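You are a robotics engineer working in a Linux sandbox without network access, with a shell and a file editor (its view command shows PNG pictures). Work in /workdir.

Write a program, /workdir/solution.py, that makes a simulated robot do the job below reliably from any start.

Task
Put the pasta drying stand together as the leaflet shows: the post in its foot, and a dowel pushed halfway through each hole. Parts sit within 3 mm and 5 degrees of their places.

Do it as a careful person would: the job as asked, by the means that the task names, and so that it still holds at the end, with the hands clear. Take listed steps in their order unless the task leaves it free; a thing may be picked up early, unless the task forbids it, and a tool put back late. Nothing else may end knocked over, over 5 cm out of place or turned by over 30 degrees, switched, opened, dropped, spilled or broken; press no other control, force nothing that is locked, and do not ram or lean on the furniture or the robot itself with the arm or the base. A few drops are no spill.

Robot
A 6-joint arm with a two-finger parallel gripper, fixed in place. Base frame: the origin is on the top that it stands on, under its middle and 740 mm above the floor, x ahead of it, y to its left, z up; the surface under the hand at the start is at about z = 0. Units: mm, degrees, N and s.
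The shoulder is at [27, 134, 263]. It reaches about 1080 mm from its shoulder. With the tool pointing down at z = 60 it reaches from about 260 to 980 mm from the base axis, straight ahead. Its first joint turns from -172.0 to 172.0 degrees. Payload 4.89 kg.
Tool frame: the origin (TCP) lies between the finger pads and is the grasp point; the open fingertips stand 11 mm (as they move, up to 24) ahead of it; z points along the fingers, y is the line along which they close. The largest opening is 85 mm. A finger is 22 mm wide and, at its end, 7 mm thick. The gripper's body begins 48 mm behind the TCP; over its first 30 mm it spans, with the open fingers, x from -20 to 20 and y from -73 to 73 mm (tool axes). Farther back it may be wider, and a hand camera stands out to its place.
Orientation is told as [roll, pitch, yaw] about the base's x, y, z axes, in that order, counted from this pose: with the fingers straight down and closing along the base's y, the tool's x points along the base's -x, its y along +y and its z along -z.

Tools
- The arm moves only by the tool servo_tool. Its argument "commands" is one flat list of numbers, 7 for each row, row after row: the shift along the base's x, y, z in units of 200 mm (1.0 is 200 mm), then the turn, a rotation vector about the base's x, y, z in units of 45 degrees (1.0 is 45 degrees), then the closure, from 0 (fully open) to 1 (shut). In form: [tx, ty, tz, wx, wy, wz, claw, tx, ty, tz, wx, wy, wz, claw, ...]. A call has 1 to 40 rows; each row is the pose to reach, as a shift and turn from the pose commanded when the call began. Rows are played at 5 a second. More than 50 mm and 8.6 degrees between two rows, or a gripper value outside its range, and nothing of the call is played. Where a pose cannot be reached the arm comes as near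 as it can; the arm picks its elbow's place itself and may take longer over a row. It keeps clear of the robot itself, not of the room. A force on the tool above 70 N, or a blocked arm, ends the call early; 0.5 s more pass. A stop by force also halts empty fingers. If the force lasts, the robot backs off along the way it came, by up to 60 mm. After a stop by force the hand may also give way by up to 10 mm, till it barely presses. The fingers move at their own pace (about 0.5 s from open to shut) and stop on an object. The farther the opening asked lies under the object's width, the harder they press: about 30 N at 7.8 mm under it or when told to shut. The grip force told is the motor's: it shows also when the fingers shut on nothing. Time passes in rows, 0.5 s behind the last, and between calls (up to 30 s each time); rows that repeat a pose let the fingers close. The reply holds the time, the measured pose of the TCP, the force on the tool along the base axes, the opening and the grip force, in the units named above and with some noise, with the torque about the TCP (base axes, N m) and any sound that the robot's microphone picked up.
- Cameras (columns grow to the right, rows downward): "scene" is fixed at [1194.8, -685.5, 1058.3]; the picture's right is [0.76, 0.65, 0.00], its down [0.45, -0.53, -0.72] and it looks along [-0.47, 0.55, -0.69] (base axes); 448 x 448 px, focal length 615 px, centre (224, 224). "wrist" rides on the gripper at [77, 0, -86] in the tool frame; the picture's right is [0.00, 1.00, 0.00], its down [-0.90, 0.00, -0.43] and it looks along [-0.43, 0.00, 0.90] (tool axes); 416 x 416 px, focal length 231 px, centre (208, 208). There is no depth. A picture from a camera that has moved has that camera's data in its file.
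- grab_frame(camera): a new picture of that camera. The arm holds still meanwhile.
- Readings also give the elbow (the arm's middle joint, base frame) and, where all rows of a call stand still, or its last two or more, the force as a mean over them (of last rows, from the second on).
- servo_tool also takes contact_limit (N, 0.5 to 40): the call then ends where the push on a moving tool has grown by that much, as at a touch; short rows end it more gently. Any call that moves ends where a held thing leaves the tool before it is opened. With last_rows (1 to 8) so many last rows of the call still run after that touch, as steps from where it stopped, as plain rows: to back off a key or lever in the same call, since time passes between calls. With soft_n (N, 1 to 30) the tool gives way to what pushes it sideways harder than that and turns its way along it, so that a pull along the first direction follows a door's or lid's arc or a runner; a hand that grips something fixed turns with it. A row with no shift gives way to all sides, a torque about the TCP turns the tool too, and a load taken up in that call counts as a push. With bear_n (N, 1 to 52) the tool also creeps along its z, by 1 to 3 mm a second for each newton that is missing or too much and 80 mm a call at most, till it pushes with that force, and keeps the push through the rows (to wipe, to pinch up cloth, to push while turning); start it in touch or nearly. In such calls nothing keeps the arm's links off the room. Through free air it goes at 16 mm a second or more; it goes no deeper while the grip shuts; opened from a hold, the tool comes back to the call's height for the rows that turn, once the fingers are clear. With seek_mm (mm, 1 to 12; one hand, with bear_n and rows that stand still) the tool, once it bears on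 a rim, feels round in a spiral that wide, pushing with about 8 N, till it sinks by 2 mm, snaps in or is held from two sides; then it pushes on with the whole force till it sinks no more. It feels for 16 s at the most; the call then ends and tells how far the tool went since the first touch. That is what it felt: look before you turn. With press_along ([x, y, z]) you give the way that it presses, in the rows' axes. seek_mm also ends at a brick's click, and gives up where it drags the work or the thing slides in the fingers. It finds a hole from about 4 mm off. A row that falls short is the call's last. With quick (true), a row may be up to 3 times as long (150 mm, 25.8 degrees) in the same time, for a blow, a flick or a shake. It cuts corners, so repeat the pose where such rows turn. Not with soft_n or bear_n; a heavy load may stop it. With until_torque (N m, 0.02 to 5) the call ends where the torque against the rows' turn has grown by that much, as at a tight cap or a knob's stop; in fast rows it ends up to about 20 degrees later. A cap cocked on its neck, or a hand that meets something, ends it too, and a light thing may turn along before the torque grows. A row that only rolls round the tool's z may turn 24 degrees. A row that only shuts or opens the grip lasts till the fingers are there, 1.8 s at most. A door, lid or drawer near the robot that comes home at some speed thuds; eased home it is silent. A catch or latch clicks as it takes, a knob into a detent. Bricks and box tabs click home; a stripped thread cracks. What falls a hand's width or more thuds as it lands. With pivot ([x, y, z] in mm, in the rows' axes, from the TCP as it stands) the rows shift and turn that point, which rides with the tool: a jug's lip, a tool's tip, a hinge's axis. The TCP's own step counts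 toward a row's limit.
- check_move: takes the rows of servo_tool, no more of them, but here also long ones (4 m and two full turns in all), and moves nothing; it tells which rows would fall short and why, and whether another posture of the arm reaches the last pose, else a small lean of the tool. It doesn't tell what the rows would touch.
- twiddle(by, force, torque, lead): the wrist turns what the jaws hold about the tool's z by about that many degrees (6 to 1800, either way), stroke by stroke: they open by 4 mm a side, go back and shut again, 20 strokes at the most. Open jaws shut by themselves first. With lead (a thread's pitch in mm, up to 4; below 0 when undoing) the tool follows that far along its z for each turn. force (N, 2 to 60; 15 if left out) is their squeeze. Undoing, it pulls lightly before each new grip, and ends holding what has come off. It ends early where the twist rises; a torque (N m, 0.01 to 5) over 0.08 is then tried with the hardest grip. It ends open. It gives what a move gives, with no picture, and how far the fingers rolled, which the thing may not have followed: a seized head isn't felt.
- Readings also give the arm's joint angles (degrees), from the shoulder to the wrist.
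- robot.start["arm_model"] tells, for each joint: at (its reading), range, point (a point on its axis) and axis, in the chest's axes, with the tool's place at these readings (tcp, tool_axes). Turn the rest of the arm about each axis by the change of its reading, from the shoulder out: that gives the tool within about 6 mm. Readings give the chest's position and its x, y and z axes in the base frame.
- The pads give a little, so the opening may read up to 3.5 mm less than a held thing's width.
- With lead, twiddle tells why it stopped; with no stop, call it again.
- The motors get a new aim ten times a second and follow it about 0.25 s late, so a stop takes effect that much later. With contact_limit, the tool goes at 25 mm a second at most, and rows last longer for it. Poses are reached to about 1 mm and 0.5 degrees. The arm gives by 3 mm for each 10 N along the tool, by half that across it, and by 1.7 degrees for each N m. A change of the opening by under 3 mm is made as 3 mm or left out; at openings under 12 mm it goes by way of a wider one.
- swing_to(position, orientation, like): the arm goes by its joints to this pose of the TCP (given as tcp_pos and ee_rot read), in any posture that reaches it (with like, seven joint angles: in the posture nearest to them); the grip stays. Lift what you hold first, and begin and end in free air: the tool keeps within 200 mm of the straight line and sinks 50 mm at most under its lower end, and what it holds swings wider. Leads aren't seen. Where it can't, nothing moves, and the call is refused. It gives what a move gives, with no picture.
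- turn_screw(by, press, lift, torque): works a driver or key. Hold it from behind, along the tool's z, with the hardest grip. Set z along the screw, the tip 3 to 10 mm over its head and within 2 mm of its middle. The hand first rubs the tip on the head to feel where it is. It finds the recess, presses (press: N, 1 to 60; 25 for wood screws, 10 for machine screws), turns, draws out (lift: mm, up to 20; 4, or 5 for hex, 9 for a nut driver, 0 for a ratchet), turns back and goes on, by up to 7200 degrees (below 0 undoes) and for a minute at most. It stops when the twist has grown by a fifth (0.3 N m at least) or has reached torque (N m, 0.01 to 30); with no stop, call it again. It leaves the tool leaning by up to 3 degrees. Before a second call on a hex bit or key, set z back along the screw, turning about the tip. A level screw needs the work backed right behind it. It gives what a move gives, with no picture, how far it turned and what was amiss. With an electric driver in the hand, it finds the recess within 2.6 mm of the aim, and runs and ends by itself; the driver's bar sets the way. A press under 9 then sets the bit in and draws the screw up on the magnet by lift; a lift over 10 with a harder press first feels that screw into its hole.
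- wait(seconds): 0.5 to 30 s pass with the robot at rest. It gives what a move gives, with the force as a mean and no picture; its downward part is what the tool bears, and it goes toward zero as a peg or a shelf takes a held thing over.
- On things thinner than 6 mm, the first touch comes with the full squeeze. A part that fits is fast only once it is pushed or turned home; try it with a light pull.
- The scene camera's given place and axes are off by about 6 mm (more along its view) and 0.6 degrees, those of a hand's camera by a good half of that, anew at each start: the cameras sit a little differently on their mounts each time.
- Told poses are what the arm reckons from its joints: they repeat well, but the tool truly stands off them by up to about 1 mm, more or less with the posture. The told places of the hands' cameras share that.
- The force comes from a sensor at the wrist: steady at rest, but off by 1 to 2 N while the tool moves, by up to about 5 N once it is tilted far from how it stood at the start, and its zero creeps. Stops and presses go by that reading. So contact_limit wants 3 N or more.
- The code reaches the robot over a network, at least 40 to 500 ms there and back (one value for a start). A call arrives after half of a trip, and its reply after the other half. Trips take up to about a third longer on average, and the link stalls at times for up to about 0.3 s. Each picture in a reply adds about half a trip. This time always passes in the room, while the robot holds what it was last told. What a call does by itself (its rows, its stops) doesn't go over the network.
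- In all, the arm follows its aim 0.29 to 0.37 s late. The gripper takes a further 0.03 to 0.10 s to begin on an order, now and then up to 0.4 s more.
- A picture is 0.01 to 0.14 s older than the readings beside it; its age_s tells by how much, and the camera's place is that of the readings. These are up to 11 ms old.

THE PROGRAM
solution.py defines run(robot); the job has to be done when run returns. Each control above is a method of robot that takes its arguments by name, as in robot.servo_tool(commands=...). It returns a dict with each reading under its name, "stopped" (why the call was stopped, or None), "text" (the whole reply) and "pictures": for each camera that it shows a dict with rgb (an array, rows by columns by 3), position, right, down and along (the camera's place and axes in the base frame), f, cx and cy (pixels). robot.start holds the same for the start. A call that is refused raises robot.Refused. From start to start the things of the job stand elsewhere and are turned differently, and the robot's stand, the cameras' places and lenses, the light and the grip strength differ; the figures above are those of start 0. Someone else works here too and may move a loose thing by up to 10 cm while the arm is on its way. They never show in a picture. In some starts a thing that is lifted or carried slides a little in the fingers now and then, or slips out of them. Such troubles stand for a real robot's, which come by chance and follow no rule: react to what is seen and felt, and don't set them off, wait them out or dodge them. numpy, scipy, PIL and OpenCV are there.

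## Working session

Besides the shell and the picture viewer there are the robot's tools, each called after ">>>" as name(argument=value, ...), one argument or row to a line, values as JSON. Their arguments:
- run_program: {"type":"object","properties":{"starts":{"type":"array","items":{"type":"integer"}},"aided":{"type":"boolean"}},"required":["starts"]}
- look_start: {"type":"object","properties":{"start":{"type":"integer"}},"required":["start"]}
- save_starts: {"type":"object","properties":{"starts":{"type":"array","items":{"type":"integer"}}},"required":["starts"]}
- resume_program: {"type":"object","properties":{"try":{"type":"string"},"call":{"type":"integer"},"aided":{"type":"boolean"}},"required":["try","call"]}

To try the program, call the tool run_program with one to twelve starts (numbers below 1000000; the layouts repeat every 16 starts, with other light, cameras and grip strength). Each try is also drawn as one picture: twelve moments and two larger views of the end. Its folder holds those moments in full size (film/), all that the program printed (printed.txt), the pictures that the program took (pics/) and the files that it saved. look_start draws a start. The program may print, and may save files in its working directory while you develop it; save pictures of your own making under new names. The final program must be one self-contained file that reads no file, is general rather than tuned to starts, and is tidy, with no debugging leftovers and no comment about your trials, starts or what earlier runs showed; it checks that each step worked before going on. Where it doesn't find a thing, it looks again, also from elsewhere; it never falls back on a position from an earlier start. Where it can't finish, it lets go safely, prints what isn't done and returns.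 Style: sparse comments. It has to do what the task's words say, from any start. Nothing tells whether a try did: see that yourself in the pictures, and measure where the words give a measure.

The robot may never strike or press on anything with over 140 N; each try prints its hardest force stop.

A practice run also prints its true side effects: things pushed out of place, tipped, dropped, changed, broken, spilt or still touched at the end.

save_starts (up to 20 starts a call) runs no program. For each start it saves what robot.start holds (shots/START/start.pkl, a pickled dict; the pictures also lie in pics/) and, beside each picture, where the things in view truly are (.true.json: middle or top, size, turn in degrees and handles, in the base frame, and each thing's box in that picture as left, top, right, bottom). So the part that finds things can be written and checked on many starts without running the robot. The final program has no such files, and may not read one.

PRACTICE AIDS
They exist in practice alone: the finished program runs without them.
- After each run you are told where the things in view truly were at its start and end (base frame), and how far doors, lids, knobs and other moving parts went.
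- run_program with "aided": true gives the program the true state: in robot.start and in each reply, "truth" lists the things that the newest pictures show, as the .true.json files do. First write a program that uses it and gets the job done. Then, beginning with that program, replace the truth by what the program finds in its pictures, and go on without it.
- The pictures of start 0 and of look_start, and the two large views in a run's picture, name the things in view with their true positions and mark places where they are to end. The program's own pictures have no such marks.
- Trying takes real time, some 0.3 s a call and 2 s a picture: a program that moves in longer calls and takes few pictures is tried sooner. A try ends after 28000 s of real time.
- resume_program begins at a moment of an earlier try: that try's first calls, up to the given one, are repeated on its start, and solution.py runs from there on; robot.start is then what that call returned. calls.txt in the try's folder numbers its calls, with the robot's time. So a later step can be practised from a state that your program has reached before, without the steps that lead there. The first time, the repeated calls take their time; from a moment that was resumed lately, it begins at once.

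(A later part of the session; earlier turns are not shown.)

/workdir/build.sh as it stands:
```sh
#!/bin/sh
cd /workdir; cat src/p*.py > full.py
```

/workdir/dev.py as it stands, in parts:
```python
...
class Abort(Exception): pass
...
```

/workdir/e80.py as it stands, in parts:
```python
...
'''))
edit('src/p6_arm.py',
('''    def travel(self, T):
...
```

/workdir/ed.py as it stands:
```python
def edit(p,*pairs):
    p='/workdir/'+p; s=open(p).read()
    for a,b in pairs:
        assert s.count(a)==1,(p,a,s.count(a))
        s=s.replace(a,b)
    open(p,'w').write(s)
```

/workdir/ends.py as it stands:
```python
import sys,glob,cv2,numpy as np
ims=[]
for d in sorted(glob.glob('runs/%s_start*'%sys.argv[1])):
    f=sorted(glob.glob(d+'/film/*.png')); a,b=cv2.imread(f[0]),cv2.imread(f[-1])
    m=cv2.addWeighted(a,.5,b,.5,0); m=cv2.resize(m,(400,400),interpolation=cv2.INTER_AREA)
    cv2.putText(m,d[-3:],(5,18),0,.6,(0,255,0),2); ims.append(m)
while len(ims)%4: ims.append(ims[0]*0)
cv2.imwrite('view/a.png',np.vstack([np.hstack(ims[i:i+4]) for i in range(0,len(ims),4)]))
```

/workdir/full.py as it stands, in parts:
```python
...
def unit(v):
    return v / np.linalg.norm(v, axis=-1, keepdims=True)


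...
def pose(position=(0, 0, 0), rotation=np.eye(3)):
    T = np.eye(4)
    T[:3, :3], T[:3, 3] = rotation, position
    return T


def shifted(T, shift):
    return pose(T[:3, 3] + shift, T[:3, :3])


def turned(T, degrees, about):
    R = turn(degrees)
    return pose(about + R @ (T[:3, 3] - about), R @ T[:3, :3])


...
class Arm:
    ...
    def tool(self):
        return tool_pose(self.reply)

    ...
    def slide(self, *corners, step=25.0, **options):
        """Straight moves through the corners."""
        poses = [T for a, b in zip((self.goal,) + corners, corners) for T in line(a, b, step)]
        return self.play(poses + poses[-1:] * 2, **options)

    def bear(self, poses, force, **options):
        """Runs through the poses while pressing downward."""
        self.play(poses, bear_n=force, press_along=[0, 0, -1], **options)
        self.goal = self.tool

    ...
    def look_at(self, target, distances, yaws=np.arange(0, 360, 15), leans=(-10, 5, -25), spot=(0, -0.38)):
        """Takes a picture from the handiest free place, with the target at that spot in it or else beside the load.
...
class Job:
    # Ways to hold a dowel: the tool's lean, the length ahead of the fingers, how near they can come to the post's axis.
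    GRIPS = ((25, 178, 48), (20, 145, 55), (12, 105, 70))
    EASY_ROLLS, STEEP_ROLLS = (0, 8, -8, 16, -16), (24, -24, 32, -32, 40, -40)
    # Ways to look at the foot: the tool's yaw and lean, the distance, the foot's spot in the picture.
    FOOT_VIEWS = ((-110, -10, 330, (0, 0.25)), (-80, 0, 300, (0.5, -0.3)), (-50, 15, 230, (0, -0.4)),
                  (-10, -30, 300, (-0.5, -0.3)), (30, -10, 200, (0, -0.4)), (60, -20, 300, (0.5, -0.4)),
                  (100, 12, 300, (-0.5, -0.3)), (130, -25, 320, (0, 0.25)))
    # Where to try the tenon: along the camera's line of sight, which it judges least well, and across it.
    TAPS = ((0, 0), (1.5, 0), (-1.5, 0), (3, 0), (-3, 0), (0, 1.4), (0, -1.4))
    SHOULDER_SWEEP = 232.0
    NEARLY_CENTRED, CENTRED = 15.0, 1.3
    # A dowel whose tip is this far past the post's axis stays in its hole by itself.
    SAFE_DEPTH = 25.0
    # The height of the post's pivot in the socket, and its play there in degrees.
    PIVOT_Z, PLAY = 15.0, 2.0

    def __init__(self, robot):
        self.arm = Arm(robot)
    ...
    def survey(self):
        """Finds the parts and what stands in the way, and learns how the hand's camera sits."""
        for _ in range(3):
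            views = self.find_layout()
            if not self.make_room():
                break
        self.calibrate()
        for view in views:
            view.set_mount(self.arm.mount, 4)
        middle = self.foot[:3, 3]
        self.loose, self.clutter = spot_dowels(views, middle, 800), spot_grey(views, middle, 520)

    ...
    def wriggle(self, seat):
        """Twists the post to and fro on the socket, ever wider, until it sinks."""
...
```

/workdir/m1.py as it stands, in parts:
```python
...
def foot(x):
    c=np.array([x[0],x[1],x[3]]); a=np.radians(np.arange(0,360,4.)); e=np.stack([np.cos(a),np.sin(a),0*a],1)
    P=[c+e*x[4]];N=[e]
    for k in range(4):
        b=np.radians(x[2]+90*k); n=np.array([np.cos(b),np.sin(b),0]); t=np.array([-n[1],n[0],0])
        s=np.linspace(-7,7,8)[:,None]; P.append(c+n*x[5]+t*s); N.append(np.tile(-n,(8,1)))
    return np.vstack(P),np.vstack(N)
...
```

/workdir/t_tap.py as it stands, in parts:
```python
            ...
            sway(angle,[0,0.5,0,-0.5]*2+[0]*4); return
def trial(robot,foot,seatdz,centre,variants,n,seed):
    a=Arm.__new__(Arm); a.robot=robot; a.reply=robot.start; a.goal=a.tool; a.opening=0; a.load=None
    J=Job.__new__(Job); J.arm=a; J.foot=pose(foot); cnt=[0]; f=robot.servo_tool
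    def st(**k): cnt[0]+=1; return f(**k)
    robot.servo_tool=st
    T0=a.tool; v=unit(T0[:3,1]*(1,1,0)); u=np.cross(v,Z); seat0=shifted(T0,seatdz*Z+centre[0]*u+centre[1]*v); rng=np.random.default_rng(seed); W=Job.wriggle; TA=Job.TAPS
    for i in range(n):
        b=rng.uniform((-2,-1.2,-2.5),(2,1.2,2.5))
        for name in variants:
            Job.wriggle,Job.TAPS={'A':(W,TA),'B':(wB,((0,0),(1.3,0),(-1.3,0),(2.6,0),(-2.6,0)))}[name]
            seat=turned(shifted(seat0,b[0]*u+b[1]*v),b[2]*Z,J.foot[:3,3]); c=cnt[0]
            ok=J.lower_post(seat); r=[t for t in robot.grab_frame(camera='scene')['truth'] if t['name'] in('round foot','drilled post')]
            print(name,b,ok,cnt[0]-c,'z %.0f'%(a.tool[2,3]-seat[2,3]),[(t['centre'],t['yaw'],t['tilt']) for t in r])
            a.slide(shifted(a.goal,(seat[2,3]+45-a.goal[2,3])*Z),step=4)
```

>>> resume_program(
  try="runs/048_start153",
  call=63,
  aided=true,
)

```text
start 153: the program ran to its end; ended at 292 s after 60 calls; force stops 0; side effects: pasta post is still touched; picture: runs/049_start153/film.png
truly, at the start (base frame, mm): round foot middle [144.0, -531.0, 14.0], turned 83.0 degrees; drilled post middle [-53.0, -414.0, 17.0], turned -152.0 degrees; dowel middle [267.0, -788.0, 21.0], turned 81.0 degrees; dowel middle [221.0, -780.0, 21.0], turned 81.0 degrees; dowel middle [177.0, -773.0, 21.0], turned 81.0 degrees; dowel middle [273.0, -235.0, 21.0], turned 84.0 degrees; dowel middle [226.0, -230.0, 21.0], turned 84.0 degrees; dowel middle [182.0, -225.0, 21.0], turned 84.0 degrees; post block middle [-5.0, -310.0, 13.0], turned 90.0 degrees; dowel rest middle [221.0, -780.0, 11.0], turned 81.0 degrees; leaflet middle [-164.0, -838.0, 133.0], turned 103.0 degrees; dowel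 rest middle [227.0, -230.0, 11.0], turned 84.0 degrees
truly, at the end (base frame, mm): round foot middle [145.0, -530.0, 14.0], turned 85.0 degrees; drilled post middle [145.0, -531.0, 193.0], turned -95.0 degrees; dowel middle [267.0, -788.0, 21.0], turned 81.0 degrees; dowel middle [221.0, -780.0, 21.0], turned 81.0 degrees; dowel middle [177.0, -773.0, 21.0], turned 81.0 degrees; dowel middle [273.0, -235.0, 21.0], turned 84.0 degrees; dowel rest middle [221.0, -780.0, 11.0], turned 81.0 degrees; post block middle [-5.0, -310.0, 13.0], turned 90.0 degrees; dowel rest middle [227.0, -230.0, 11.0], turned 84.0 degrees
B [ 0.   1.1 -1.8] True 2 z 0 [([143.0, -532.0, 14.0], 84.0, 0), ([144.0, -533.0, 148.0], -96.0, 0)]
A [ 0.   1.1 -1.8] True 2 z 0 [([143.0, -532.0, 14.0], 84.0, 0), ([143.0, -533.0, 148.0], -96.0, 1)]
B [ 1.8 -0.5 -0.4] True 5 z 8 [([144.0, -532.0, 14.0], 85.0, 0), ([143.0, -532.0, 155.0], -95.0, 0)]
A [ 1.8 -0.5 -0.4] True 2 z 0 [([144.0, -532.0, 14.0], 85.0, 0), ([143.0, -531.0, 148.0], -95.0, 1)]
B [ 1.3 -0.2  0.2] True 2 z 0 [([144.0, -530.0, 14.0], 85.0, 0), ([143.0, -531.0, 148.0], -94.0, 1)]
A [ 1.3 -0.2  0.2] True 2 z 0 [([144.0, -530.0, 14.0], 85.0, 0), ([143.0, -531.0, 148.0], -94.0, 1)]
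B [-1.9  0.6  0.2] True 11 z -0 [([144.0, -531.0, 14.0], 85.0, 0), ([144.0, -533.0, 148.0], -95.0, 0)]
A [-1.9  0.6  0.2] True 2 z 0 [([144.0, -531.0, 14.0], 85.0, 0), ([146.0, -533.0, 148.0], -95.0, 1)]
B [-0.7  0.7 -1. ] True 2 z -0 [([144.0, -531.0, 14.0], 85.0, 0), ([145.0, -533.0, 148.0], -96.0, 1)]
A [-0.7  0.7 -1. ] True 2 z -0 [([144.0, -531.0, 14.0], 85.0, 0), ([145.0, -533.0, 148.0], -96.0, 1)]
B [-0.2 -0.9 -0.5] True 2 z 0 [([145.0, -530.0, 14.0], 85.0, 0), ([145.0, -531.0, 148.0], -96.0, 0)]
A [-0.2 -0.9 -0.5] True 2 z -0 [([145.0, -530.0, 14.0], 85.0, 0), ([145.0, -531.0, 148.0], -95.0, 0)]
```

```bash
cd /workdir && grep -E "HELD_POST" runs/048_start153/out.txt runs/048_start164/out.txt| cut -c20-190;  awk '/> lower_post/{c++} c==2' runs/048_start153/out.txt | head -12 | sed -E "s/stopped in row [0-9]+: the force.*got//" | cut -c1-110; awk '/> lower_post/{c++} c==1' runs/048_start164/out.txt | head -32 | sed -E "s/stopped in row [0-9]+: the force.*got//" | cut -c1-110
```

```text
ut.txt:    fit HELD_POST [58] share 0.78 moved [-0.   0.3 -0.3] [ 0.5 -0.1  0.7] ERR [ 1.6 -1.1 -0.9] yaw -149.9/-59.9 true 30.0 tilt 89.7 true 90
ut.txt:    fit HELD_POST [61] share 0.69 moved [-0.1  0.3 -0.2] [ 0.1 -0.1 -1.7] ERR [-0.4  0.3  0.7] yaw 82.1/-139.1 true -96.0 tilt 0.2 true 1
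ut.txt:    fit HELD_POST [142] share 0.76 moved [0.1 0.  0.3] [-0.4 -0.   0.5] ERR [ 1.4 -1.  -0.4] yaw -150.0/-60.1 true 30.0 tilt 89.7 true 90
ut.txt:    fit HELD_POST [145] share 0.68 moved [ 0.   0.2 -0.1] [-0.2 -0.  -0.2] ERR [-0.6 -0.3  1.2] yaw 83.5/-179.6 true -94.0 tilt 0.3 true 1
ut.txt:    fit HELD_POST [43] share 0.78 moved [-0.1  1.1 -0. ] [ 2.7 -0.4  0.7] ERR [ 0.2  0.4 -0.8] yaw -73.5/15.0 true 106.0 tilt 77.3 true 77
ut.txt:    fit HELD_POST [46] share 0.80 moved [-0.1  0.1  0.1] [ 0.  -0.  -0.5] ERR [-1.4 -0.4 -0.4] yaw 99.2/42.1 true -81.0 tilt 0.2 true 1
  > lower_post [] #145 425s
    #146 [ 153.6 -535.1  216.4] F [2.8 0.1 0.1] w 33.7 T [-0.21, 0.01, 0.21]
    #147 STOP "]
    > wriggle [] #147 431s
      #148 [ 153.3 -535.2  192.5] F [2.2 1.5 4.5] w 33.7 T [0.07, 0.25, 0.15]
      #149 [ 153.1 -534.6  192.8] F [2.7 1.1 5.3] w 33.7 T [0.02, 0.08, 0.0]
      #150 [ 153.  -535.6  189.8] F [3.  0.9 0.2] w 33.7 T [-0.18, 0.09, 0.3]
      #151 [ 153.5 -534.4  186.9] F [2.4 0.  4.4] w 33.7 T [-0.18, 0.02, -0.13]
      #152 [ 153.4 -534.9  179.9] F [ 2.5 -0.1  0.4] w 33.7 T [-0.18, -0.03, 0.16]
    = True
  > release [52] #152 448s
  > check_stand [] #154 451s
  > lower_post [] #46 123s
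    #47 [ 132.3 -550.   218.4] F [0.8 0.7 1.2] w 33.5 T [-0.06, -0.21, 0.11]
    #48 STOP "]
    > wriggle [] #48 129s
      #49 [ 132.2 -550.5  196.6] F [1.3 0.6 5.2] w 33.5 T [0.06, -0.23, 0.04]
      #50 [ 132.5 -550.1  196.5] F [1.  1.  6.3] w 33.5 T [0.07, -0.29, 0.04]
      #51 [ 132.3 -551.2  196.4] F [0.2 0.3 6.2] w 33.5 T [-0.1, -0.1, 0.05]
      #52 [ 132.3 -549.7  196.4] F [0.6 0.8 3.7] w 33.5 T [-0.02, -0.25, 0.06]
      #53 [ 133.1 -551.5  196.6] F [1.1 1.4 7. ] w 33.5 T [-0.09, -0.25, 0.14]
      #54 [ 132.  -549.   196.5] F [0.7 1.7 5.7] w 33.5 T [0.23, -0.1, 0.01]
      #55 [ 132.8 -551.6  196.7] F [0.1 0.4 4.3] w 33.5 T [-0.22, -0.18, 0.13]
      #56 [ 133.2 -550.4  196.4] F [1.  1.  5.8] w 33.5 T [0.09, -0.14, -0.01]
    #57 [ 131.7 -550.1  206.9] F [0.8 0.9 1.4] w 33.5 T [-0.03, -0.26, 0.04]
    #58 [ 130.7 -550.3  207.4] F [0.2 0.6 1.1] w 33.5 T [-0.01, -0.26, 0.03]
    #59 STOP "]
    > wriggle [] #59 162s
      #60 [ 130.6 -550.9  196.5] F [1.3 1.  4.8] w 33.5 T [0.01, -0.16, 0.11]
      #61 [ 130.9 -550.6  196.4] F [1.2 1.2 5.2] w 33.5 T [0.06, -0.19, 0.06]
      #62 [ 130.6 -550.6  196.5] F [ 1.2 -0.1  6.3] w 33.5 T [-0.2, -0.26, 0.09]
      #63 [ 130.6 -550.   196.6] F [1.2 0.7 6.5] w 33.5 T [0.11, -0.28, -0.04]
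      #64 [ 130.8 -551.2  196.7] F [ 2.4 -0.7  6. ] w 33.5 T [-0.26, -0.16, 0.09]
      #65 [ 130.5 -549.7  196.7] F [0.2 1.8 4.5] w 33.5 T [0.15, -0.3, 0.07]
      #66 [ 130.8 -551.3  196.7] F [0.6 0.7 4.2] w 33.5 T [-0.1, -0.26, 0.08]
      #67 [ 130.9 -550.4  196.6] F [1.  1.  4.1] w 33.5 T [0.04, -0.36, 0.05]
    #68 [ 130.4 -550.4  207.1] F [0.8 1.  1.8] w 33.5 T [-0.06, -0.31, 0.05]
    #69 [ 133.1 -550.4  207.6] F [0.8 0.7 1.6] w 33.5 T [-0.03, -0.27, 0.01]
    #70 STOP "]
    = True
  > release [52] #70 197s
  > check_stand [] #72 200s
    fit DISC [75] share 1.00 moved [ 0.3  0.1 -0. ] [-0.  0. -0.] ERR [ 0.1  0.9 -0.9] yaw 9.7/-110.1 true -81
    fit DISC [77] share 0.98 moved [ 0.7  0.1 -0. ] [ 0. -0. -0.] ERR [ 0.5  1.  -0.9] yaw 9.7/-110.2 true -81
```

```bash
cd /workdir && python - <<'E'
s=open('t_tap.py').read()
s=s.replace("""        b=rng.uniform((-2,-1.2,-2.5),(2,1.2,2.5))
        for name in variants:
""","""        for name in variants:
            b=rng.uniform((-2.5,1.2,-2.5),(2.5,2.4,2.5))*(1,rng.choice([-1,1]),1)
""").replace("print(name,b,ok,cnt[0]-c,'z %.0f'%(a.tool[2,3]-seat[2,3]),[(t['centre'],t['yaw'],t['tilt']) for t in r])",
"""print(name,b,ok,cnt[0]-c,'z %.0f'%(a.tool[2,3]-seat[2,3]),r[0]['centre'][:2],r[0]['yaw'],r[1]['tilt'])
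            if ok:
                new=np.append(r[0]['centre'][:2],0); seat0=turned(shifted(seat0,new-J.foot[:3,3]),(r[0]['yaw']-yaw)*Z,new); yaw=r[0]['yaw']; J.foot=pose(new)""").replace("def trial(robot,foot,","def trial(robot,foot,yaw,")
open('t_tap.py','w').write(s)
E
cat > solution.py <<'E'
import sys; sys.path.insert(0,'/workdir')
from t_tap import *
def run(robot): trial(robot,(144,-531,0),83,-23,(2.4,0),'BA',7,2)
E
```

```text
(no output)
```

>>> resume_program(
  try="runs/048_start153",
  call=63,
  aided=true,
)

```text
start 153: the program ran to its end; ended at 2225 s after 882 calls; force stops 0; side effects: pasta post is still touched; picture: runs/050_start153/film.png
truly, at the start (base frame, mm): round foot middle [144.0, -531.0, 14.0], turned 83.0 degrees; drilled post middle [-53.0, -414.0, 17.0], turned -152.0 degrees; dowel middle [267.0, -788.0, 21.0], turned 81.0 degrees; dowel middle [221.0, -780.0, 21.0], turned 81.0 degrees; dowel middle [177.0, -773.0, 21.0], turned 81.0 degrees; dowel middle [273.0, -235.0, 21.0], turned 84.0 degrees; dowel middle [226.0, -230.0, 21.0], turned 84.0 degrees; dowel middle [182.0, -225.0, 21.0], turned 84.0 degrees; post block middle [-5.0, -310.0, 13.0], turned 90.0 degrees; dowel rest middle [221.0, -780.0, 11.0], turned 81.0 degrees; leaflet middle [-164.0, -838.0, 133.0], turned 103.0 degrees; dowel rest middle [227.0, -230.0, 11.0], turned 84.0 degrees
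truly, at the end (base frame, mm): round foot middle [143.0, -534.0, 14.0], turned 83.0 degrees; drilled post middle [148.0, -530.0, 196.0], turned -97.0 degrees; dowel middle [267.0, -788.0, 21.0], turned 81.0 degrees; dowel middle [221.0, -780.0, 21.0], turned 81.0 degrees; dowel middle [177.0, -773.0, 21.0], turned 81.0 degrees; dowel middle [273.0, -235.0, 21.0], turned 84.0 degrees; dowel rest middle [221.0, -780.0, 11.0], turned 81.0 degrees; post block middle [-5.0, -310.0, 13.0], turned 90.0 degrees; dowel rest middle [227.0, -230.0, 11.0], turned 84.0 degrees
B [-1.2 -1.6  1.6] False 45 z 33 [143.0, -531.0] 83.0 1
A [ 0.5 -2.1 -1.6] False 77 z 32 [144.0, -531.0] 83.0 2
B [-2.2 -1.5  0.8] False 45 z 33 [143.0, -532.0] 83.0 3
A [-1.7  1.7  0.8] False 77 z 33 [143.0, -532.0] 83.0 3
B [-0.4  2.   2.3] False 45 z 33 [143.0, -535.0] 83.0 4
A [-0.5  1.4 -0.8] False 77 z 32 [143.0, -535.0] 83.0 4
B [0.1 2.3 1.4] False 45 z 33 [143.0, -535.0] 83.0 5
A [ 2.1 -1.8  1. ] False 77 z 32 [143.0, -535.0] 83.0 5
B [-2.  -1.3 -1.5] False 45 z 34 [143.0, -534.0] 83.0 5
A [0.9 2.2 0.7] False 77 z 32 [143.0, -534.0] 83.0 6
B [-0.5 -1.8  0.5] False 45 z 33 [143.0, -534.0] 83.0 8
A [-0.3  2.3  0.6] False 77 z 32 [143.0, -534.0] 83.0 8
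B [1.6 1.8 1. ] False 45 z 33 [143.0, -534.0] 83.0 10
A [ 0.1 -1.5 -2. ] False 77 z 32 [143.0, -534.0] 83.0 12
```

```bash
cd /workdir && python - <<'E'
import glob,re
for f in sorted(glob.glob('runs/0[2-4]*/out.txt')):
    if f<'runs/027': continue
    L=open(f).read().split('\n')
    for i,l in enumerate(L):
        if '> lower_post' in l:
            j=i+1
            while j<len(L) and not L[j].strip().startswith(('=','!!')): j+=1
            zs=[float(m[1]) for x in L[i+1:j] for m in [re.search(r'#\d+ \[\s*\S+\s+\S+\s+(\S+)\s*\]',x)] if m]
            if 3<j-i-1<20: print(f[5:-8],L[j].strip(),[round(z-zs[0]+45,1) for z in zs[1:]])
E
grep -n "def wriggle" -A42 src/p7_job.py
```

```text
027_start90 = True [13.0, 11.3, 3.9, -0.2]
028_start87 = True [12.6, 2.2, 0.5]
028_start90 = True [19.3, 19.4, 13.7, 0.0]
029_start103 = True [20.8, 21.0, 17.8, 15.5, 0.3]
029_start106 = True [8.7, 8.2, 6.1, 5.0, 5.0]
030_start120 = True [7.4, 7.4, 7.4, 6.2, 5.2, 2.3, -3.1]
030_start130 = True [20.6, 21.0, 20.1, 21.2, 18.0, 15.6, 8.7, -0.6]
031_start131 = True [20.8, 20.6, 15.5, 1.4]
031_start132 = True [8.1, 2.8, 0.7]
032_start133 = True [23.2, 23.2, 23.2, 23.4, 20.2, 16.3, 4.9]
032_start134 = True [20.4, 20.8, 17.3, 7.4]
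032_start137 = True [20.7, 21.0, 18.8, 16.6, 9.8]
033_start140 = True [20.4, 20.6, 19.6, 20.4, 13.5, -0.3]
033_start142 = True [20.5, 20.9, 16.8, 1.0]
033_start146 = True [20.5, 20.7, 17.5, 12.7, 4.4]
034_start149 = True [17.2, 15.8, 9.2, 3.1]
035_start151 = True [19.6, 18.0, 16.2, 10.3, 1.1]
037_start154 = True [19.5, 19.6, 16.5, 11.0, -0.6]
037_start157 = True [20.3, 20.5, 18.2, 15.2, 8.3]
039_start162 = True [20.3, 20.9, 17.1, 8.7]
039_start164 = True [17.3, 16.5, 14.6, 12.1, 5.7]
048_start153 = True [21.1, 21.4, 18.4, 15.5, 8.5]
048_start162 = True [10.0, 9.4, 6.0, 1.2]
447:    def wriggle(self, seat):
448-        """Twists the post to and fro on the socket, ever wider, until it sinks."""
449-        arm = self.arm
450-
451-        def twist(*angles):
452-            arm.bear([turned(arm.goal, angle * Z, self.foot[:3, 3]) for angle in angles], 7)
453-            return arm.tool[2, 3]
454-
455-        top = twist(0, 0, 0)
456-        for swing in (2, -4, 6, -8, 10, -12, 6):
457-            if twist(*np.linspace(0, swing, abs(swing) + 1), swing) < max(top - 3, seat[2, 3] + 3):
458-                twist(*np.sign(swing) * np.array([0, -0.5, -1, -1, -1.5, -2, -2, -1.5, -1, -1, -1, -1]))
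459-                return
460-
461-    def lower_post(self, seat):
462-        """Lowers the tenon into the socket; True if the shoulder rests on the foot.
463-        After a miss it is lifted and tried close by, since dragging it would swing the post in the fingers."""
464-        arm, height, home = self.arm, 45.0, None
465-        across = unit(seat[:3, 1] * (1, 1, 0))
466-        for along, aside in self.TAPS:
467-            T = shifted(seat, along * np.cross(across, Z) + aside * across)
468-            arm.slide(shifted(T, height * Z))
469-            if arm.slide(shifted(T, -15 * Z), step=2.5, contact_limit=4):
470-                return False
471-            home = home or max(seat[2, 3] + 10, arm.tool[2, 3] - 18)
472-            if arm.tool[2, 3] > home:
473-                self.wriggle(seat)
474-            if arm.tool[2, 3] <= home:
475-                return True
476-            height = home + 24 - seat[2, 3]
477-            arm.slide(shifted(T, height * Z))
478-        return False
479-
480-    def seat_post(self):
481-        arm = self.arm
482-        held = self.take_post()
483-        for _ in range(2):
484-            view = arm.look_at(self.foot[:3, 3] + FOOT_TOP * Z, (300, 360, 440), leans=(-25, -10, 5))
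485-            held = self.look_at_held_post(view, held)
486-            self.locate_foot(view)
487-            cost, seat = self.seat_for(held)
488-            if cost == np.inf:
489-                raise Trouble("no way to bring the post to the foot")
```

```bash
cd /workdir && cat > e82.py <<'E'
from ed import edit
edit('src/p7_job.py',
('''        arm, height, home = self.arm, 45.0, None
        across = unit(seat[:3, 1] * (1, 1, 0))
        for along, aside in self.TAPS:
            T = shifted(seat, along * np.cross(across, Z) + aside * across)
            arm.slide(shifted(T, height * Z))
            if arm.slide(shifted(T, -15 * Z), step=2.5, contact_limit=4):
                return False
            home = home or max(seat[2, 3] + 10, arm.tool[2, 3] - 18)
            if arm.tool[2, 3] > home:
                self.wriggle(seat)
            if arm.tool[2, 3] <= home:
                return True
            height = home + 24 - seat[2, 3]
            arm.slide(shifted(T, height * Z))
        return False
''','''        arm, clear, touches = self.arm, 45.0, []
        across = unit(seat[:3, 1] * (1, 1, 0))
        for along, aside in self.TAPS:
            T = shifted(seat, along * np.cross(across, Z) + aside * across)
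            arm.slide(shifted(T, clear * Z))
            if arm.slide(shifted(T, -15 * Z), step=2.5, contact_limit=4):
                return False
            touches.append(arm.tool[2, 3] - seat[2, 3])
            home, clear = max(10, max(touches) - 18), max(24, *touches) + 6
            if touches[-1] > home and (len(touches) == 1 or touches[-1] < max(touches) - 1.3):
                self.wriggle(seat)
            if arm.tool[2, 3] <= seat[2, 3] + home:
                return True
            arm.slide(shifted(T, clear * Z))
        return False
'''),
('''        for _ in range(2):
            view = arm.look_at(self.foot''','''        for _ in range(3):
            view = arm.look_at(self.foot'''),
('''    TAPS = ((0, 0), (1.5, 0), (-1.5, 0), (3, 0), (-3, 0), (0, 1.4), (0, -1.4))
''','''    TAPS = ((0, 0), (1.5, 0), (-1.5, 0), *itertools.product((0, 1.7, -1.7), (1.3, -1.3)), (3, 0), (-3, 0))
'''),
('''            arm.bear([turned(arm.goal, angle * Z, self.foot[:3, 3]) for angle in angles], 7)
''','''            arm.bear([turned(arm.goal, angle * Z, self.foot[:3, 3]) for angle in angles], force=7)
'''))
edit('src/p6_arm.py',
('def bear(self, poses, force, **options):','def bear(self, poses, force):'),
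('press_along=[0, 0, -1], **options)','press_along=[0, 0, -1])'))
E
PYTHONPATH=. python e82.py && ./build.sh && awk 'length>120' full.py; cat > solution.py <<'E'
import sys; sys.path.insert(0,'/workdir')
import dev, numpy as np
def run(robot):
    F=dev.F
    def stop(self,k): raise dev.Abort()
    F.Job.fill_hole=stop
    lp=F.Job.lower_post; rng=np.random.default_rng(); n=[0]
    def lower_post(self,seat):
        v=F.unit(seat[:3,1]*(1,1,0)); u=np.cross(v,F.Z)
        d=rng.choice([-1,1],2)*rng.uniform((1,0.8),(2.5,1.6))*(n[0]==0); n[0]+=1
        print('bias',d); return lp(self,F.shifted(seat,d[0]*u+d[1]*v))
    F.Job.lower_post=lower_post
    dev.run(robot,2)
E
cat > lp.py <<'E'
import sys,glob,re
for f in sorted(glob.glob('runs/%s_*/out.txt'%sys.argv[1])):
    L=open(f).read().split('\n'); print(f)
    for i,l in enumerate(L):
        if '> lower_post' in l:
            j=i+1
            while j<len(L) and not L[j].strip().startswith(('=','!!')): j+=1
            print('  calls',j-i-1,L[j].strip(),'touches',[m[1] for x in L[i:j] for m in [re.search(r'tcp_pos: \[\S+ \S+ (\S+)\]',x)] if m],'wriggles',sum('> wriggle' in x for x in L[i:j]))
        if '!!' in l: print(l[:150])
E
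```

```text
(no output)
```

>>> run_program(
  starts=[175,153,164,157],
  aided=true,
)

```text
start 175: the program ran to its end; ended at 134 s after 59 calls; force stops 0; side effects: none; picture: runs/051_start175/film.png
truly, at the start (base frame, mm): round foot middle [317.0, 460.0, 14.0], turned -29.0 degrees; drilled post middle [367.0, 223.0, 17.0], turned -46.0 degrees; dowel middle [456.0, 678.0, 21.0], turned -123.0 degrees; dowel middle [495.0, 652.0, 21.0], turned -123.0 degrees; dowel middle [533.0, 627.0, 21.0], turned -123.0 degrees; dowel middle [19.0, 394.0, 21.0], turned -142.0 degrees; dowel middle [48.0, 357.0, 21.0], turned -142.0 degrees; dowel middle [75.0, 321.0, 21.0], turned -142.0 degrees; post block middle [258.0, 251.0, 13.0], turned -135.0 degrees; orzo jar middle [329.0, -88.0, 63.0], turned -125.0 degrees; dowel rest middle [48.0, 357.0, 11.0], turned -142.0 degrees
truly, at the end (base frame, mm): round foot middle [319.0, 460.0, 14.0], turned -32.0 degrees; drilled post middle [319.0, 460.0, 148.0], turned -32.0 degrees; dowel middle [456.0, 678.0, 21.0], turned -123.0 degrees; dowel middle [495.0, 652.0, 21.0], turned -123.0 degrees; dowel middle [533.0, 627.0, 21.0], turned -123.0 degrees; dowel middle [19.0, 394.0, 21.0], turned -142.0 degrees; dowel middle [48.0, 357.0, 21.0], turned -142.0 degrees; dowel middle [75.0, 321.0, 21.0], turned -142.0 degrees; dowel rest middle [48.0, 357.0, 11.0], turned -142.0 degrees; post block middle [258.0, 251.0, 13.0], turned -135.0 degrees
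bias [-1.2 -1.4]
ABORTED
real time 149 s, cpu 19 s

start 153: the program ran to its end; ended at 276 s after 132 calls; force stops 0; side effects: none; picture: runs/051_start153/film.png
truly, at the start (base frame, mm): round foot middle [144.0, -531.0, 14.0], turned 83.0 degrees; drilled post middle [-53.0, -414.0, 17.0], turned -152.0 degrees; dowel middle [267.0, -788.0, 21.0], turned 81.0 degrees; dowel middle [221.0, -780.0, 21.0], turned 81.0 degrees; dowel middle [177.0, -773.0, 21.0], turned 81.0 degrees; dowel middle [273.0, -235.0, 21.0], turned 84.0 degrees; dowel middle [226.0, -230.0, 21.0], turned 84.0 degrees; dowel middle [182.0, -225.0, 21.0], turned 84.0 degrees; post block middle [-5.0, -310.0, 13.0], turned 90.0 degrees; dowel rest middle [221.0, -780.0, 11.0], turned 81.0 degrees; leaflet middle [-164.0, -838.0, 133.0], turned 103.0 degrees; dowel rest middle [227.0, -230.0, 11.0], turned 84.0 degrees
truly, at the end (base frame, mm): round foot middle [144.0, -531.0, 14.0], turned 87.0 degrees; drilled post middle [144.0, -531.0, 148.0], turned -93.0 degrees; dowel middle [267.0, -788.0, 21.0], turned 81.0 degrees; dowel middle [221.0, -780.0, 21.0], turned 81.0 degrees; dowel middle [177.0, -773.0, 21.0], turned 81.0 degrees; dowel middle [273.0, -235.0, 21.0], turned 84.0 degrees; dowel middle [226.0, -230.0, 21.0], turned 84.0 degrees; dowel middle [182.0, -225.0, 21.0], turned 84.0 degrees; dowel rest middle [227.0, -230.0, 11.0], turned 84.0 degrees; post block middle [-5.0, -310.0, 13.0], turned 90.0 degrees
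bias [-1.9 -1.1]
bias [-0. -0.]
ABORTED
real time 317 s, cpu 27 s

start 164: the program ran to its end; ended at 118 s after 60 calls; force stops 0; side effects: none; picture: runs/051_start164/film.png
truly, at the start (base frame, mm): round foot middle [125.0, -552.0, 14.0], turned -81.0 degrees; drilled post middle [19.0, -447.0, 17.0], turned 90.0 degrees; dowel middle [216.0, -851.0, 21.0], turned 74.0 degrees; dowel middle [171.0, -839.0, 21.0], turned 74.0 degrees; dowel middle [127.0, -827.0, 21.0], turned 74.0 degrees; dowel middle [266.0, -246.0, 21.0], turned 101.0 degrees; dowel middle [219.0, -255.0, 21.0], turned 101.0 degrees; dowel middle [176.0, -263.0, 21.0], turned 101.0 degrees; dowel rest middle [220.0, -255.0, 11.0], turned 101.0 degrees
truly, at the end (base frame, mm): round foot middle [125.0, -551.0, 14.0], turned -76.0 degrees; drilled post middle [125.0, -551.0, 148.0], turned -77.0 degrees; dowel middle [216.0, -851.0, 21.0], turned 74.0 degrees; dowel middle [171.0, -839.0, 21.0], turned 74.0 degrees; dowel middle [127.0, -827.0, 21.0], turned 74.0 degrees; dowel middle [266.0, -246.0, 21.0], turned 101.0 degrees; dowel middle [219.0, -255.0, 21.0], turned 101.0 degrees; dowel middle [176.0, -263.0, 21.0], turned 101.0 degrees; dowel rest middle [171.0, -839.0, 11.0], turned 74.0 degrees; leaflet middle [-124.0, -830.0, 133.0], turned 86.0 degrees
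bias [ 1.7 -1.4]
ABORTED
real time 141 s, cpu 18 s

start 157: the program ran to its end; ended at 161 s after 68 calls; force stops 0; side effects: none; picture: runs/051_start157/film.png
truly, at the start (base frame, mm): round foot middle [562.0, 171.0, 14.0], turned -157.0 degrees; drilled post middle [582.0, -15.0, 17.0], turned -78.0 degrees; dowel middle [863.0, 144.0, 21.0], turned -174.0 degrees; dowel middle [867.0, 97.0, 21.0], turned -174.0 degrees; dowel middle [872.0, 53.0, 21.0], turned -174.0 degrees; dowel middle [303.0, 291.0, 21.0], turned 175.0 degrees; dowel middle [300.0, 244.0, 21.0], turned 175.0 degrees; dowel middle [296.0, 199.0, 21.0], turned 175.0 degrees; dowel rest middle [300.0, 244.0, 11.0], turned 175.0 degrees
truly, at the end (base frame, mm): round foot middle [563.0, 171.0, 14.0], turned -157.0 degrees; drilled post middle [563.0, 171.0, 148.0], turned 23.0 degrees; dowel middle [863.0, 144.0, 21.0], turned -174.0 degrees; dowel middle [867.0, 97.0, 21.0], turned -174.0 degrees; dowel middle [872.0, 53.0, 21.0], turned -174.0 degrees; dowel middle [303.0, 291.0, 21.0], turned 175.0 degrees; dowel middle [300.0, 244.0, 21.0], turned 175.0 degrees; dowel middle [296.0, 199.0, 21.0], turned 175.0 degrees; post block middle [360.0, -5.0, 13.0], turned 180.0 degrees; dowel rest middle [300.0, 244.0, 11.0], turned 175.0 degrees
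post: the post is not where it was
bias [-1.7 -1. ]
ABORTED
real time 179 s, cpu 23 s
```

```bash
cd /workdir && python lp.py 051
```

```text
runs/051_start153/out.txt
  calls 42 = False touches ['195.4', '195.4', '195.3', '195.4', '195.3', '195.2', '195.2', '195.3', '195.3', '195.2', '195.3'] wriggles 1
  calls 20 = True touches ['195.3', '192.0'] wriggles 2
runs/051_start157/out.txt
    !! the post is not where it was
  !! the post is not where it was
  calls 7 = True touches ['195.8'] wriggles 1
runs/051_start164/out.txt
  calls 8 = True touches ['193.8'] wriggles 1
runs/051_start175/out.txt
  calls 7 = True touches ['170.4'] wriggles 1
```

```bash
cd /workdir && cp full.py solution.py && cp full.py final_052.py && python -m pyflakes solution.py 2>&1 | head; python -c "import ast;ast.parse(open('solution.py').read())"; grep -n -E "open\(|pickle|truth|sys\." solution.py
```

```text
python3.13: No module named pyflakes
```

>>> run_program(
  starts=[188,191,176,177,178,179,180,181],
)

```text
start 188: the program ran to its end; ended at 798 s after 363 calls; force stops 0; side effects: none; picture: runs/052_start188/film.png
truly, at the start (base frame, mm): round foot middle [278.0, 494.0, 14.0], turned 69.0 degrees; drilled post middle [507.0, 479.0, 17.0], turned 139.0 degrees; dowel middle [460.0, 735.0, 21.0], turned -136.0 degrees; dowel middle [493.0, 701.0, 21.0], turned -136.0 degrees; dowel middle [524.0, 669.0, 21.0], turned -136.0 degrees; dowel middle [-2.0, 382.0, 21.0], turned -131.0 degrees; dowel middle [33.0, 350.0, 21.0], turned -131.0 degrees; dowel middle [67.0, 321.0, 21.0], turned -131.0 degrees; post block middle [258.0, 251.0, 13.0], turned -135.0 degrees; leaflet middle [660.0, 353.0, 133.0], turned -144.0 degrees; dowel rest middle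 [33.0, 351.0, 11.0], turned -131.0 degrees
truly, at the end (base frame, mm): round foot middle [278.0, 494.0, 14.0], turned 69.0 degrees; drilled post middle [278.0, 494.0, 148.0], turned -111.0 degrees; dowel middle [278.0, 493.0, 152.0], turned -80.0 degrees; dowel middle [278.0, 495.0, 176.0], turned -51.0 degrees; dowel middle [278.0, 494.0, 128.0], turned 69.0 degrees; dowel middle [278.0, 494.0, 248.0], turned -141.0 degrees; dowel middle [277.0, 495.0, 224.0], turned -171.0 degrees; dowel middle [278.0, 495.0, 200.0], turned 159.0 degrees
dowel 5: the dowel has shifted in the fingers
The stand is assembled.

start 191: the program ran to its end; ended at 655 s after 327 calls; force stops 0; side effects: none; picture: runs/052_start191/film.png
truly, at the start (base frame, mm): round foot middle [317.0, 460.0, 14.0], turned -29.0 degrees; drilled post middle [367.0, 223.0, 17.0], turned -46.0 degrees; dowel middle [456.0, 678.0, 21.0], turned -123.0 degrees; dowel middle [495.0, 652.0, 21.0], turned -123.0 degrees; dowel middle [532.0, 627.0, 21.0], turned -123.0 degrees; dowel middle [19.0, 394.0, 21.0], turned -142.0 degrees; dowel middle [48.0, 357.0, 21.0], turned -142.0 degrees; dowel middle [75.0, 321.0, 21.0], turned -142.0 degrees; dowel rest middle [47.0, 357.0, 11.0], turned -142.0 degrees; post block middle [258.0, 251.0, 13.0], turned -135.0 degrees
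truly, at the end (base frame, mm): round foot middle [317.0, 460.0, 14.0], turned -29.0 degrees; drilled post middle [317.0, 460.0, 148.0], turned -29.0 degrees; dowel middle [318.0, 460.0, 128.0], turned -28.0 degrees; dowel middle [316.0, 461.0, 152.0], turned 1.0 degrees; dowel middle [317.0, 460.0, 176.0], turned 31.0 degrees; dowel middle [317.0, 460.0, 200.0], turned 61.0 degrees; dowel middle [317.0, 460.0, 224.0], turned 91.0 degrees; dowel middle [318.0, 460.0, 248.0], turned 121.0 degrees
The stand is assembled.

start 176: the program ran to its end; ended at 661 s after 326 calls; force stops 0; side effects: none; picture: runs/052_start176/film.png
truly, at the start (base frame, mm): round foot middle [587.0, 197.0, 14.0], turned 179.0 degrees; drilled post middle [648.0, -54.0, 17.0], turned 46.0 degrees; dowel middle [344.0, 51.0, 21.0], turned 20.0 degrees; dowel middle [327.0, 95.0, 21.0], turned 20.0 degrees; dowel middle [312.0, 137.0, 21.0], turned 20.0 degrees; dowel middle [851.0, -8.0, 21.0], turned 1.0 degrees; dowel middle [850.0, 39.0, 21.0], turned 1.0 degrees; dowel middle [850.0, 84.0, 21.0], turned 1.0 degrees; dowel rest middle [327.0, 94.0, 11.0], turned 20.0 degrees
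truly, at the end (base frame, mm): round foot middle [586.0, 197.0, 14.0], turned 179.0 degrees; drilled post middle [586.0, 197.0, 148.0], turned 179.0 degrees; dowel middle [587.0, 196.0, 200.0], turned -91.0 degrees; dowel middle [587.0, 197.0, 152.0], turned -151.0 degrees; dowel middle [587.0, 197.0, 176.0], turned -121.0 degrees; dowel middle [586.0, 197.0, 248.0], turned 150.0 degrees; dowel middle [587.0, 197.0, 224.0], turned 119.0 degrees; dowel middle [587.0, 197.0, 128.0], turned 179.0 degrees
The stand is assembled.

start 177: the program ran to its end; ended at 722 s after 354 calls; force stops 0; side effects: none; picture: runs/052_start177/film.png
truly, at the start (base frame, mm): round foot middle [393.0, -391.0, 14.0], turned -126.0 degrees; drilled post middle [525.0, -237.0, 143.0], turned 35.0 degrees; dowel middle [712.0, -489.0, 21.0], turned 136.0 degrees; dowel middle [680.0, -524.0, 21.0], turned 136.0 degrees; dowel middle [649.0, -556.0, 21.0], turned 136.0 degrees; dowel middle [430.0, -54.0, 21.0], turned 114.0 degrees; dowel middle [387.0, -73.0, 21.0], turned 114.0 degrees; dowel middle [346.0, -91.0, 21.0], turned 114.0 degrees; post block middle [251.0, -258.0, 13.0], turned 135.0 degrees; leaflet middle [309.0, -639.0, 133.0], turned 138.0 degrees; dowel rest middle [387.0, -73.0, 11.0], turned 114.0 degrees
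truly, at the end (base frame, mm): round foot middle [396.0, -388.0, 14.0], turned -128.0 degrees; drilled post middle [396.0, -388.0, 148.0], turned 52.0 degrees; dowel middle [396.0, -388.0, 128.0], turned 51.0 degrees; dowel middle [397.0, -389.0, 152.0], turned -98.0 degrees; dowel middle [397.0, -388.0, 176.0], turned -68.0 degrees; dowel middle [396.0, -387.0, 200.0], turned 142.0 degrees; dowel middle [396.0, -387.0, 224.0], turned -8.0 degrees; dowel middle [397.0, -388.0, 248.0], turned -159.0 degrees
The stand is assembled.

start 178: the program ran to its end; ended at 821 s after 356 calls; force stops 0; side effects: none; picture: runs/052_start178/film.png
truly, at the start (base frame, mm): round foot middle [112.0, -574.0, 14.0], turned 78.0 degrees; drilled post middle [-103.0, -414.0, 17.0], turned 5.0 degrees; dowel middle [263.0, -832.0, 21.0], turned 102.0 degrees; dowel middle [216.0, -841.0, 21.0], turned 102.0 degrees; dowel middle [173.0, -850.0, 21.0], turned 102.0 degrees; dowel middle [230.0, -307.0, 21.0], turned 102.0 degrees; dowel middle [184.0, -317.0, 21.0], turned 102.0 degrees; dowel middle [140.0, -326.0, 21.0], turned 102.0 degrees; dowel rest middle [184.0, -317.0, 11.0], turned 102.0 degrees
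truly, at the end (base frame, mm): round foot middle [112.0, -574.0, 14.0], turned 78.0 degrees; drilled post middle [112.0, -574.0, 148.0], turned -102.0 degrees; dowel middle [112.0, -574.0, 128.0], turned 78.0 degrees; dowel middle [112.0, -573.0, 176.0], turned 138.0 degrees; dowel middle [112.0, -573.0, 200.0], turned -12.0 degrees; dowel middle [112.0, -573.0, 248.0], turned -133.0 degrees; dowel middle [112.0, -573.0, 224.0], turned -162.0 degrees; dowel middle [112.0, -574.0, 152.0], turned 108.0 degrees
The stand is assembled.

start 179: the program ran to its end; ended at 681 s after 302 calls; force stops 0; side effects: none; picture: runs/052_start179/film.png
truly, at the start (base frame, mm): round foot middle [540.0, -581.0, 14.0], turned -136.0 degrees; drilled post middle [440.0, -31.0, 17.0], turned -127.0 degrees; dowel middle [678.0, -324.0, 21.0], turned 166.0 degrees; dowel middle [666.0, -370.0, 21.0], turned 166.0 degrees; dowel middle [655.0, -413.0, 21.0], turned 166.0 degrees; dowel middle [358.0, -99.0, 21.0], turned 135.0 degrees; dowel middle [325.0, -133.0, 21.0], turned 135.0 degrees; dowel middle [293.0, -164.0, 21.0], turned 135.0 degrees; dowel rest middle [325.0, -132.0, 11.0], turned 135.0 degrees
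truly, at the end (base frame, mm): round foot middle [540.0, -582.0, 14.0], turned -136.0 degrees; drilled post middle [540.0, -582.0, 148.0], turned 44.0 degrees; dowel middle [539.0, -582.0, 248.0], turned -166.0 degrees; dowel middle [540.0, -582.0, 200.0], turned -46.0 degrees; dowel middle [540.0, -581.0, 152.0], turned -105.0 degrees; dowel middle [539.0, -581.0, 224.0], turned -16.0 degrees; dowel middle [540.0, -582.0, 176.0], turned -76.0 degrees; dowel middle [539.0, -582.0, 128.0], turned -135.0 degrees; leaflet middle [371.0, -712.0, 133.0], turned 138.0 degrees
The stand is assembled.

start 180: the program ran to its end; ended at 720 s after 348 calls; force stops 0; side effects: none; picture: runs/052_start180/film.png
truly, at the start (base frame, mm): round foot middle [125.0, -552.0, 14.0], turned -81.0 degrees; drilled post middle [19.0, -447.0, 17.0], turned 90.0 degrees; dowel middle [216.0, -851.0, 21.0], turned 74.0 degrees; dowel middle [170.0, -839.0, 21.0], turned 74.0 degrees; dowel middle [127.0, -827.0, 21.0], turned 74.0 degrees; dowel middle [266.0, -246.0, 21.0], turned 101.0 degrees; dowel middle [219.0, -255.0, 21.0], turned 101.0 degrees; dowel middle [175.0, -263.0, 21.0], turned 101.0 degrees; post block middle [-5.0, -360.0, 13.0], turned 90.0 degrees; dowel rest middle [220.0, -255.0, 11.0], turned 101.0 degrees; dowel rest middle [171.0, -839.0, 11.0], turned 74.0 degrees
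truly, at the end (base frame, mm): round foot middle [124.0, -551.0, 14.0], turned -81.0 degrees; drilled post middle [125.0, -551.0, 148.0], turned -81.0 degrees; dowel middle [125.0, -551.0, 128.0], turned 99.0 degrees; dowel middle [125.0, -551.0, 176.0], turned 158.0 degrees; dowel middle [124.0, -551.0, 200.0], turned 8.0 degrees; dowel middle [125.0, -551.0, 248.0], turned -112.0 degrees; dowel middle [124.0, -551.0, 224.0], turned -142.0 degrees; dowel middle [125.0, -551.0, 152.0], turned 129.0 degrees
The stand is assembled.

start 181: the program ran to its end; ended at 798 s after 343 calls; force stops 0; side effects: none; picture: runs/052_start181/film.png
truly, at the start (base frame, mm): round foot middle [195.0, -569.0, 14.0], turned -171.0 degrees; drilled post middle [242.0, -290.0, 17.0], turned 177.0 degrees; dowel middle [206.0, -833.0, 21.0], turned 97.0 degrees; dowel middle [159.0, -839.0, 21.0], turned 97.0 degrees; dowel middle [114.0, -844.0, 21.0], turned 97.0 degrees; dowel middle [189.0, -310.0, 21.0], turned 90.0 degrees; dowel middle [142.0, -310.0, 21.0], turned 90.0 degrees; dowel middle [97.0, -310.0, 21.0], turned 90.0 degrees
truly, at the end (base frame, mm): round foot middle [195.0, -569.0, 14.0], turned -171.0 degrees; drilled post middle [195.0, -569.0, 148.0], turned 9.0 degrees; dowel middle [195.0, -569.0, 152.0], turned -141.0 degrees; dowel middle [195.0, -568.0, 200.0], turned 98.0 degrees; dowel middle [195.0, -568.0, 248.0], turned -22.0 degrees; dowel middle [195.0, -568.0, 224.0], turned 129.0 degrees; dowel middle [196.0, -568.0, 176.0], turned 68.0 degrees; dowel middle [194.0, -569.0, 128.0], turned -171.0 degrees
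The stand is assembled.
```

```bash
cd /workdir && cmp solution.py full.py && echo same && python ends.py 052
```

```text
same
```

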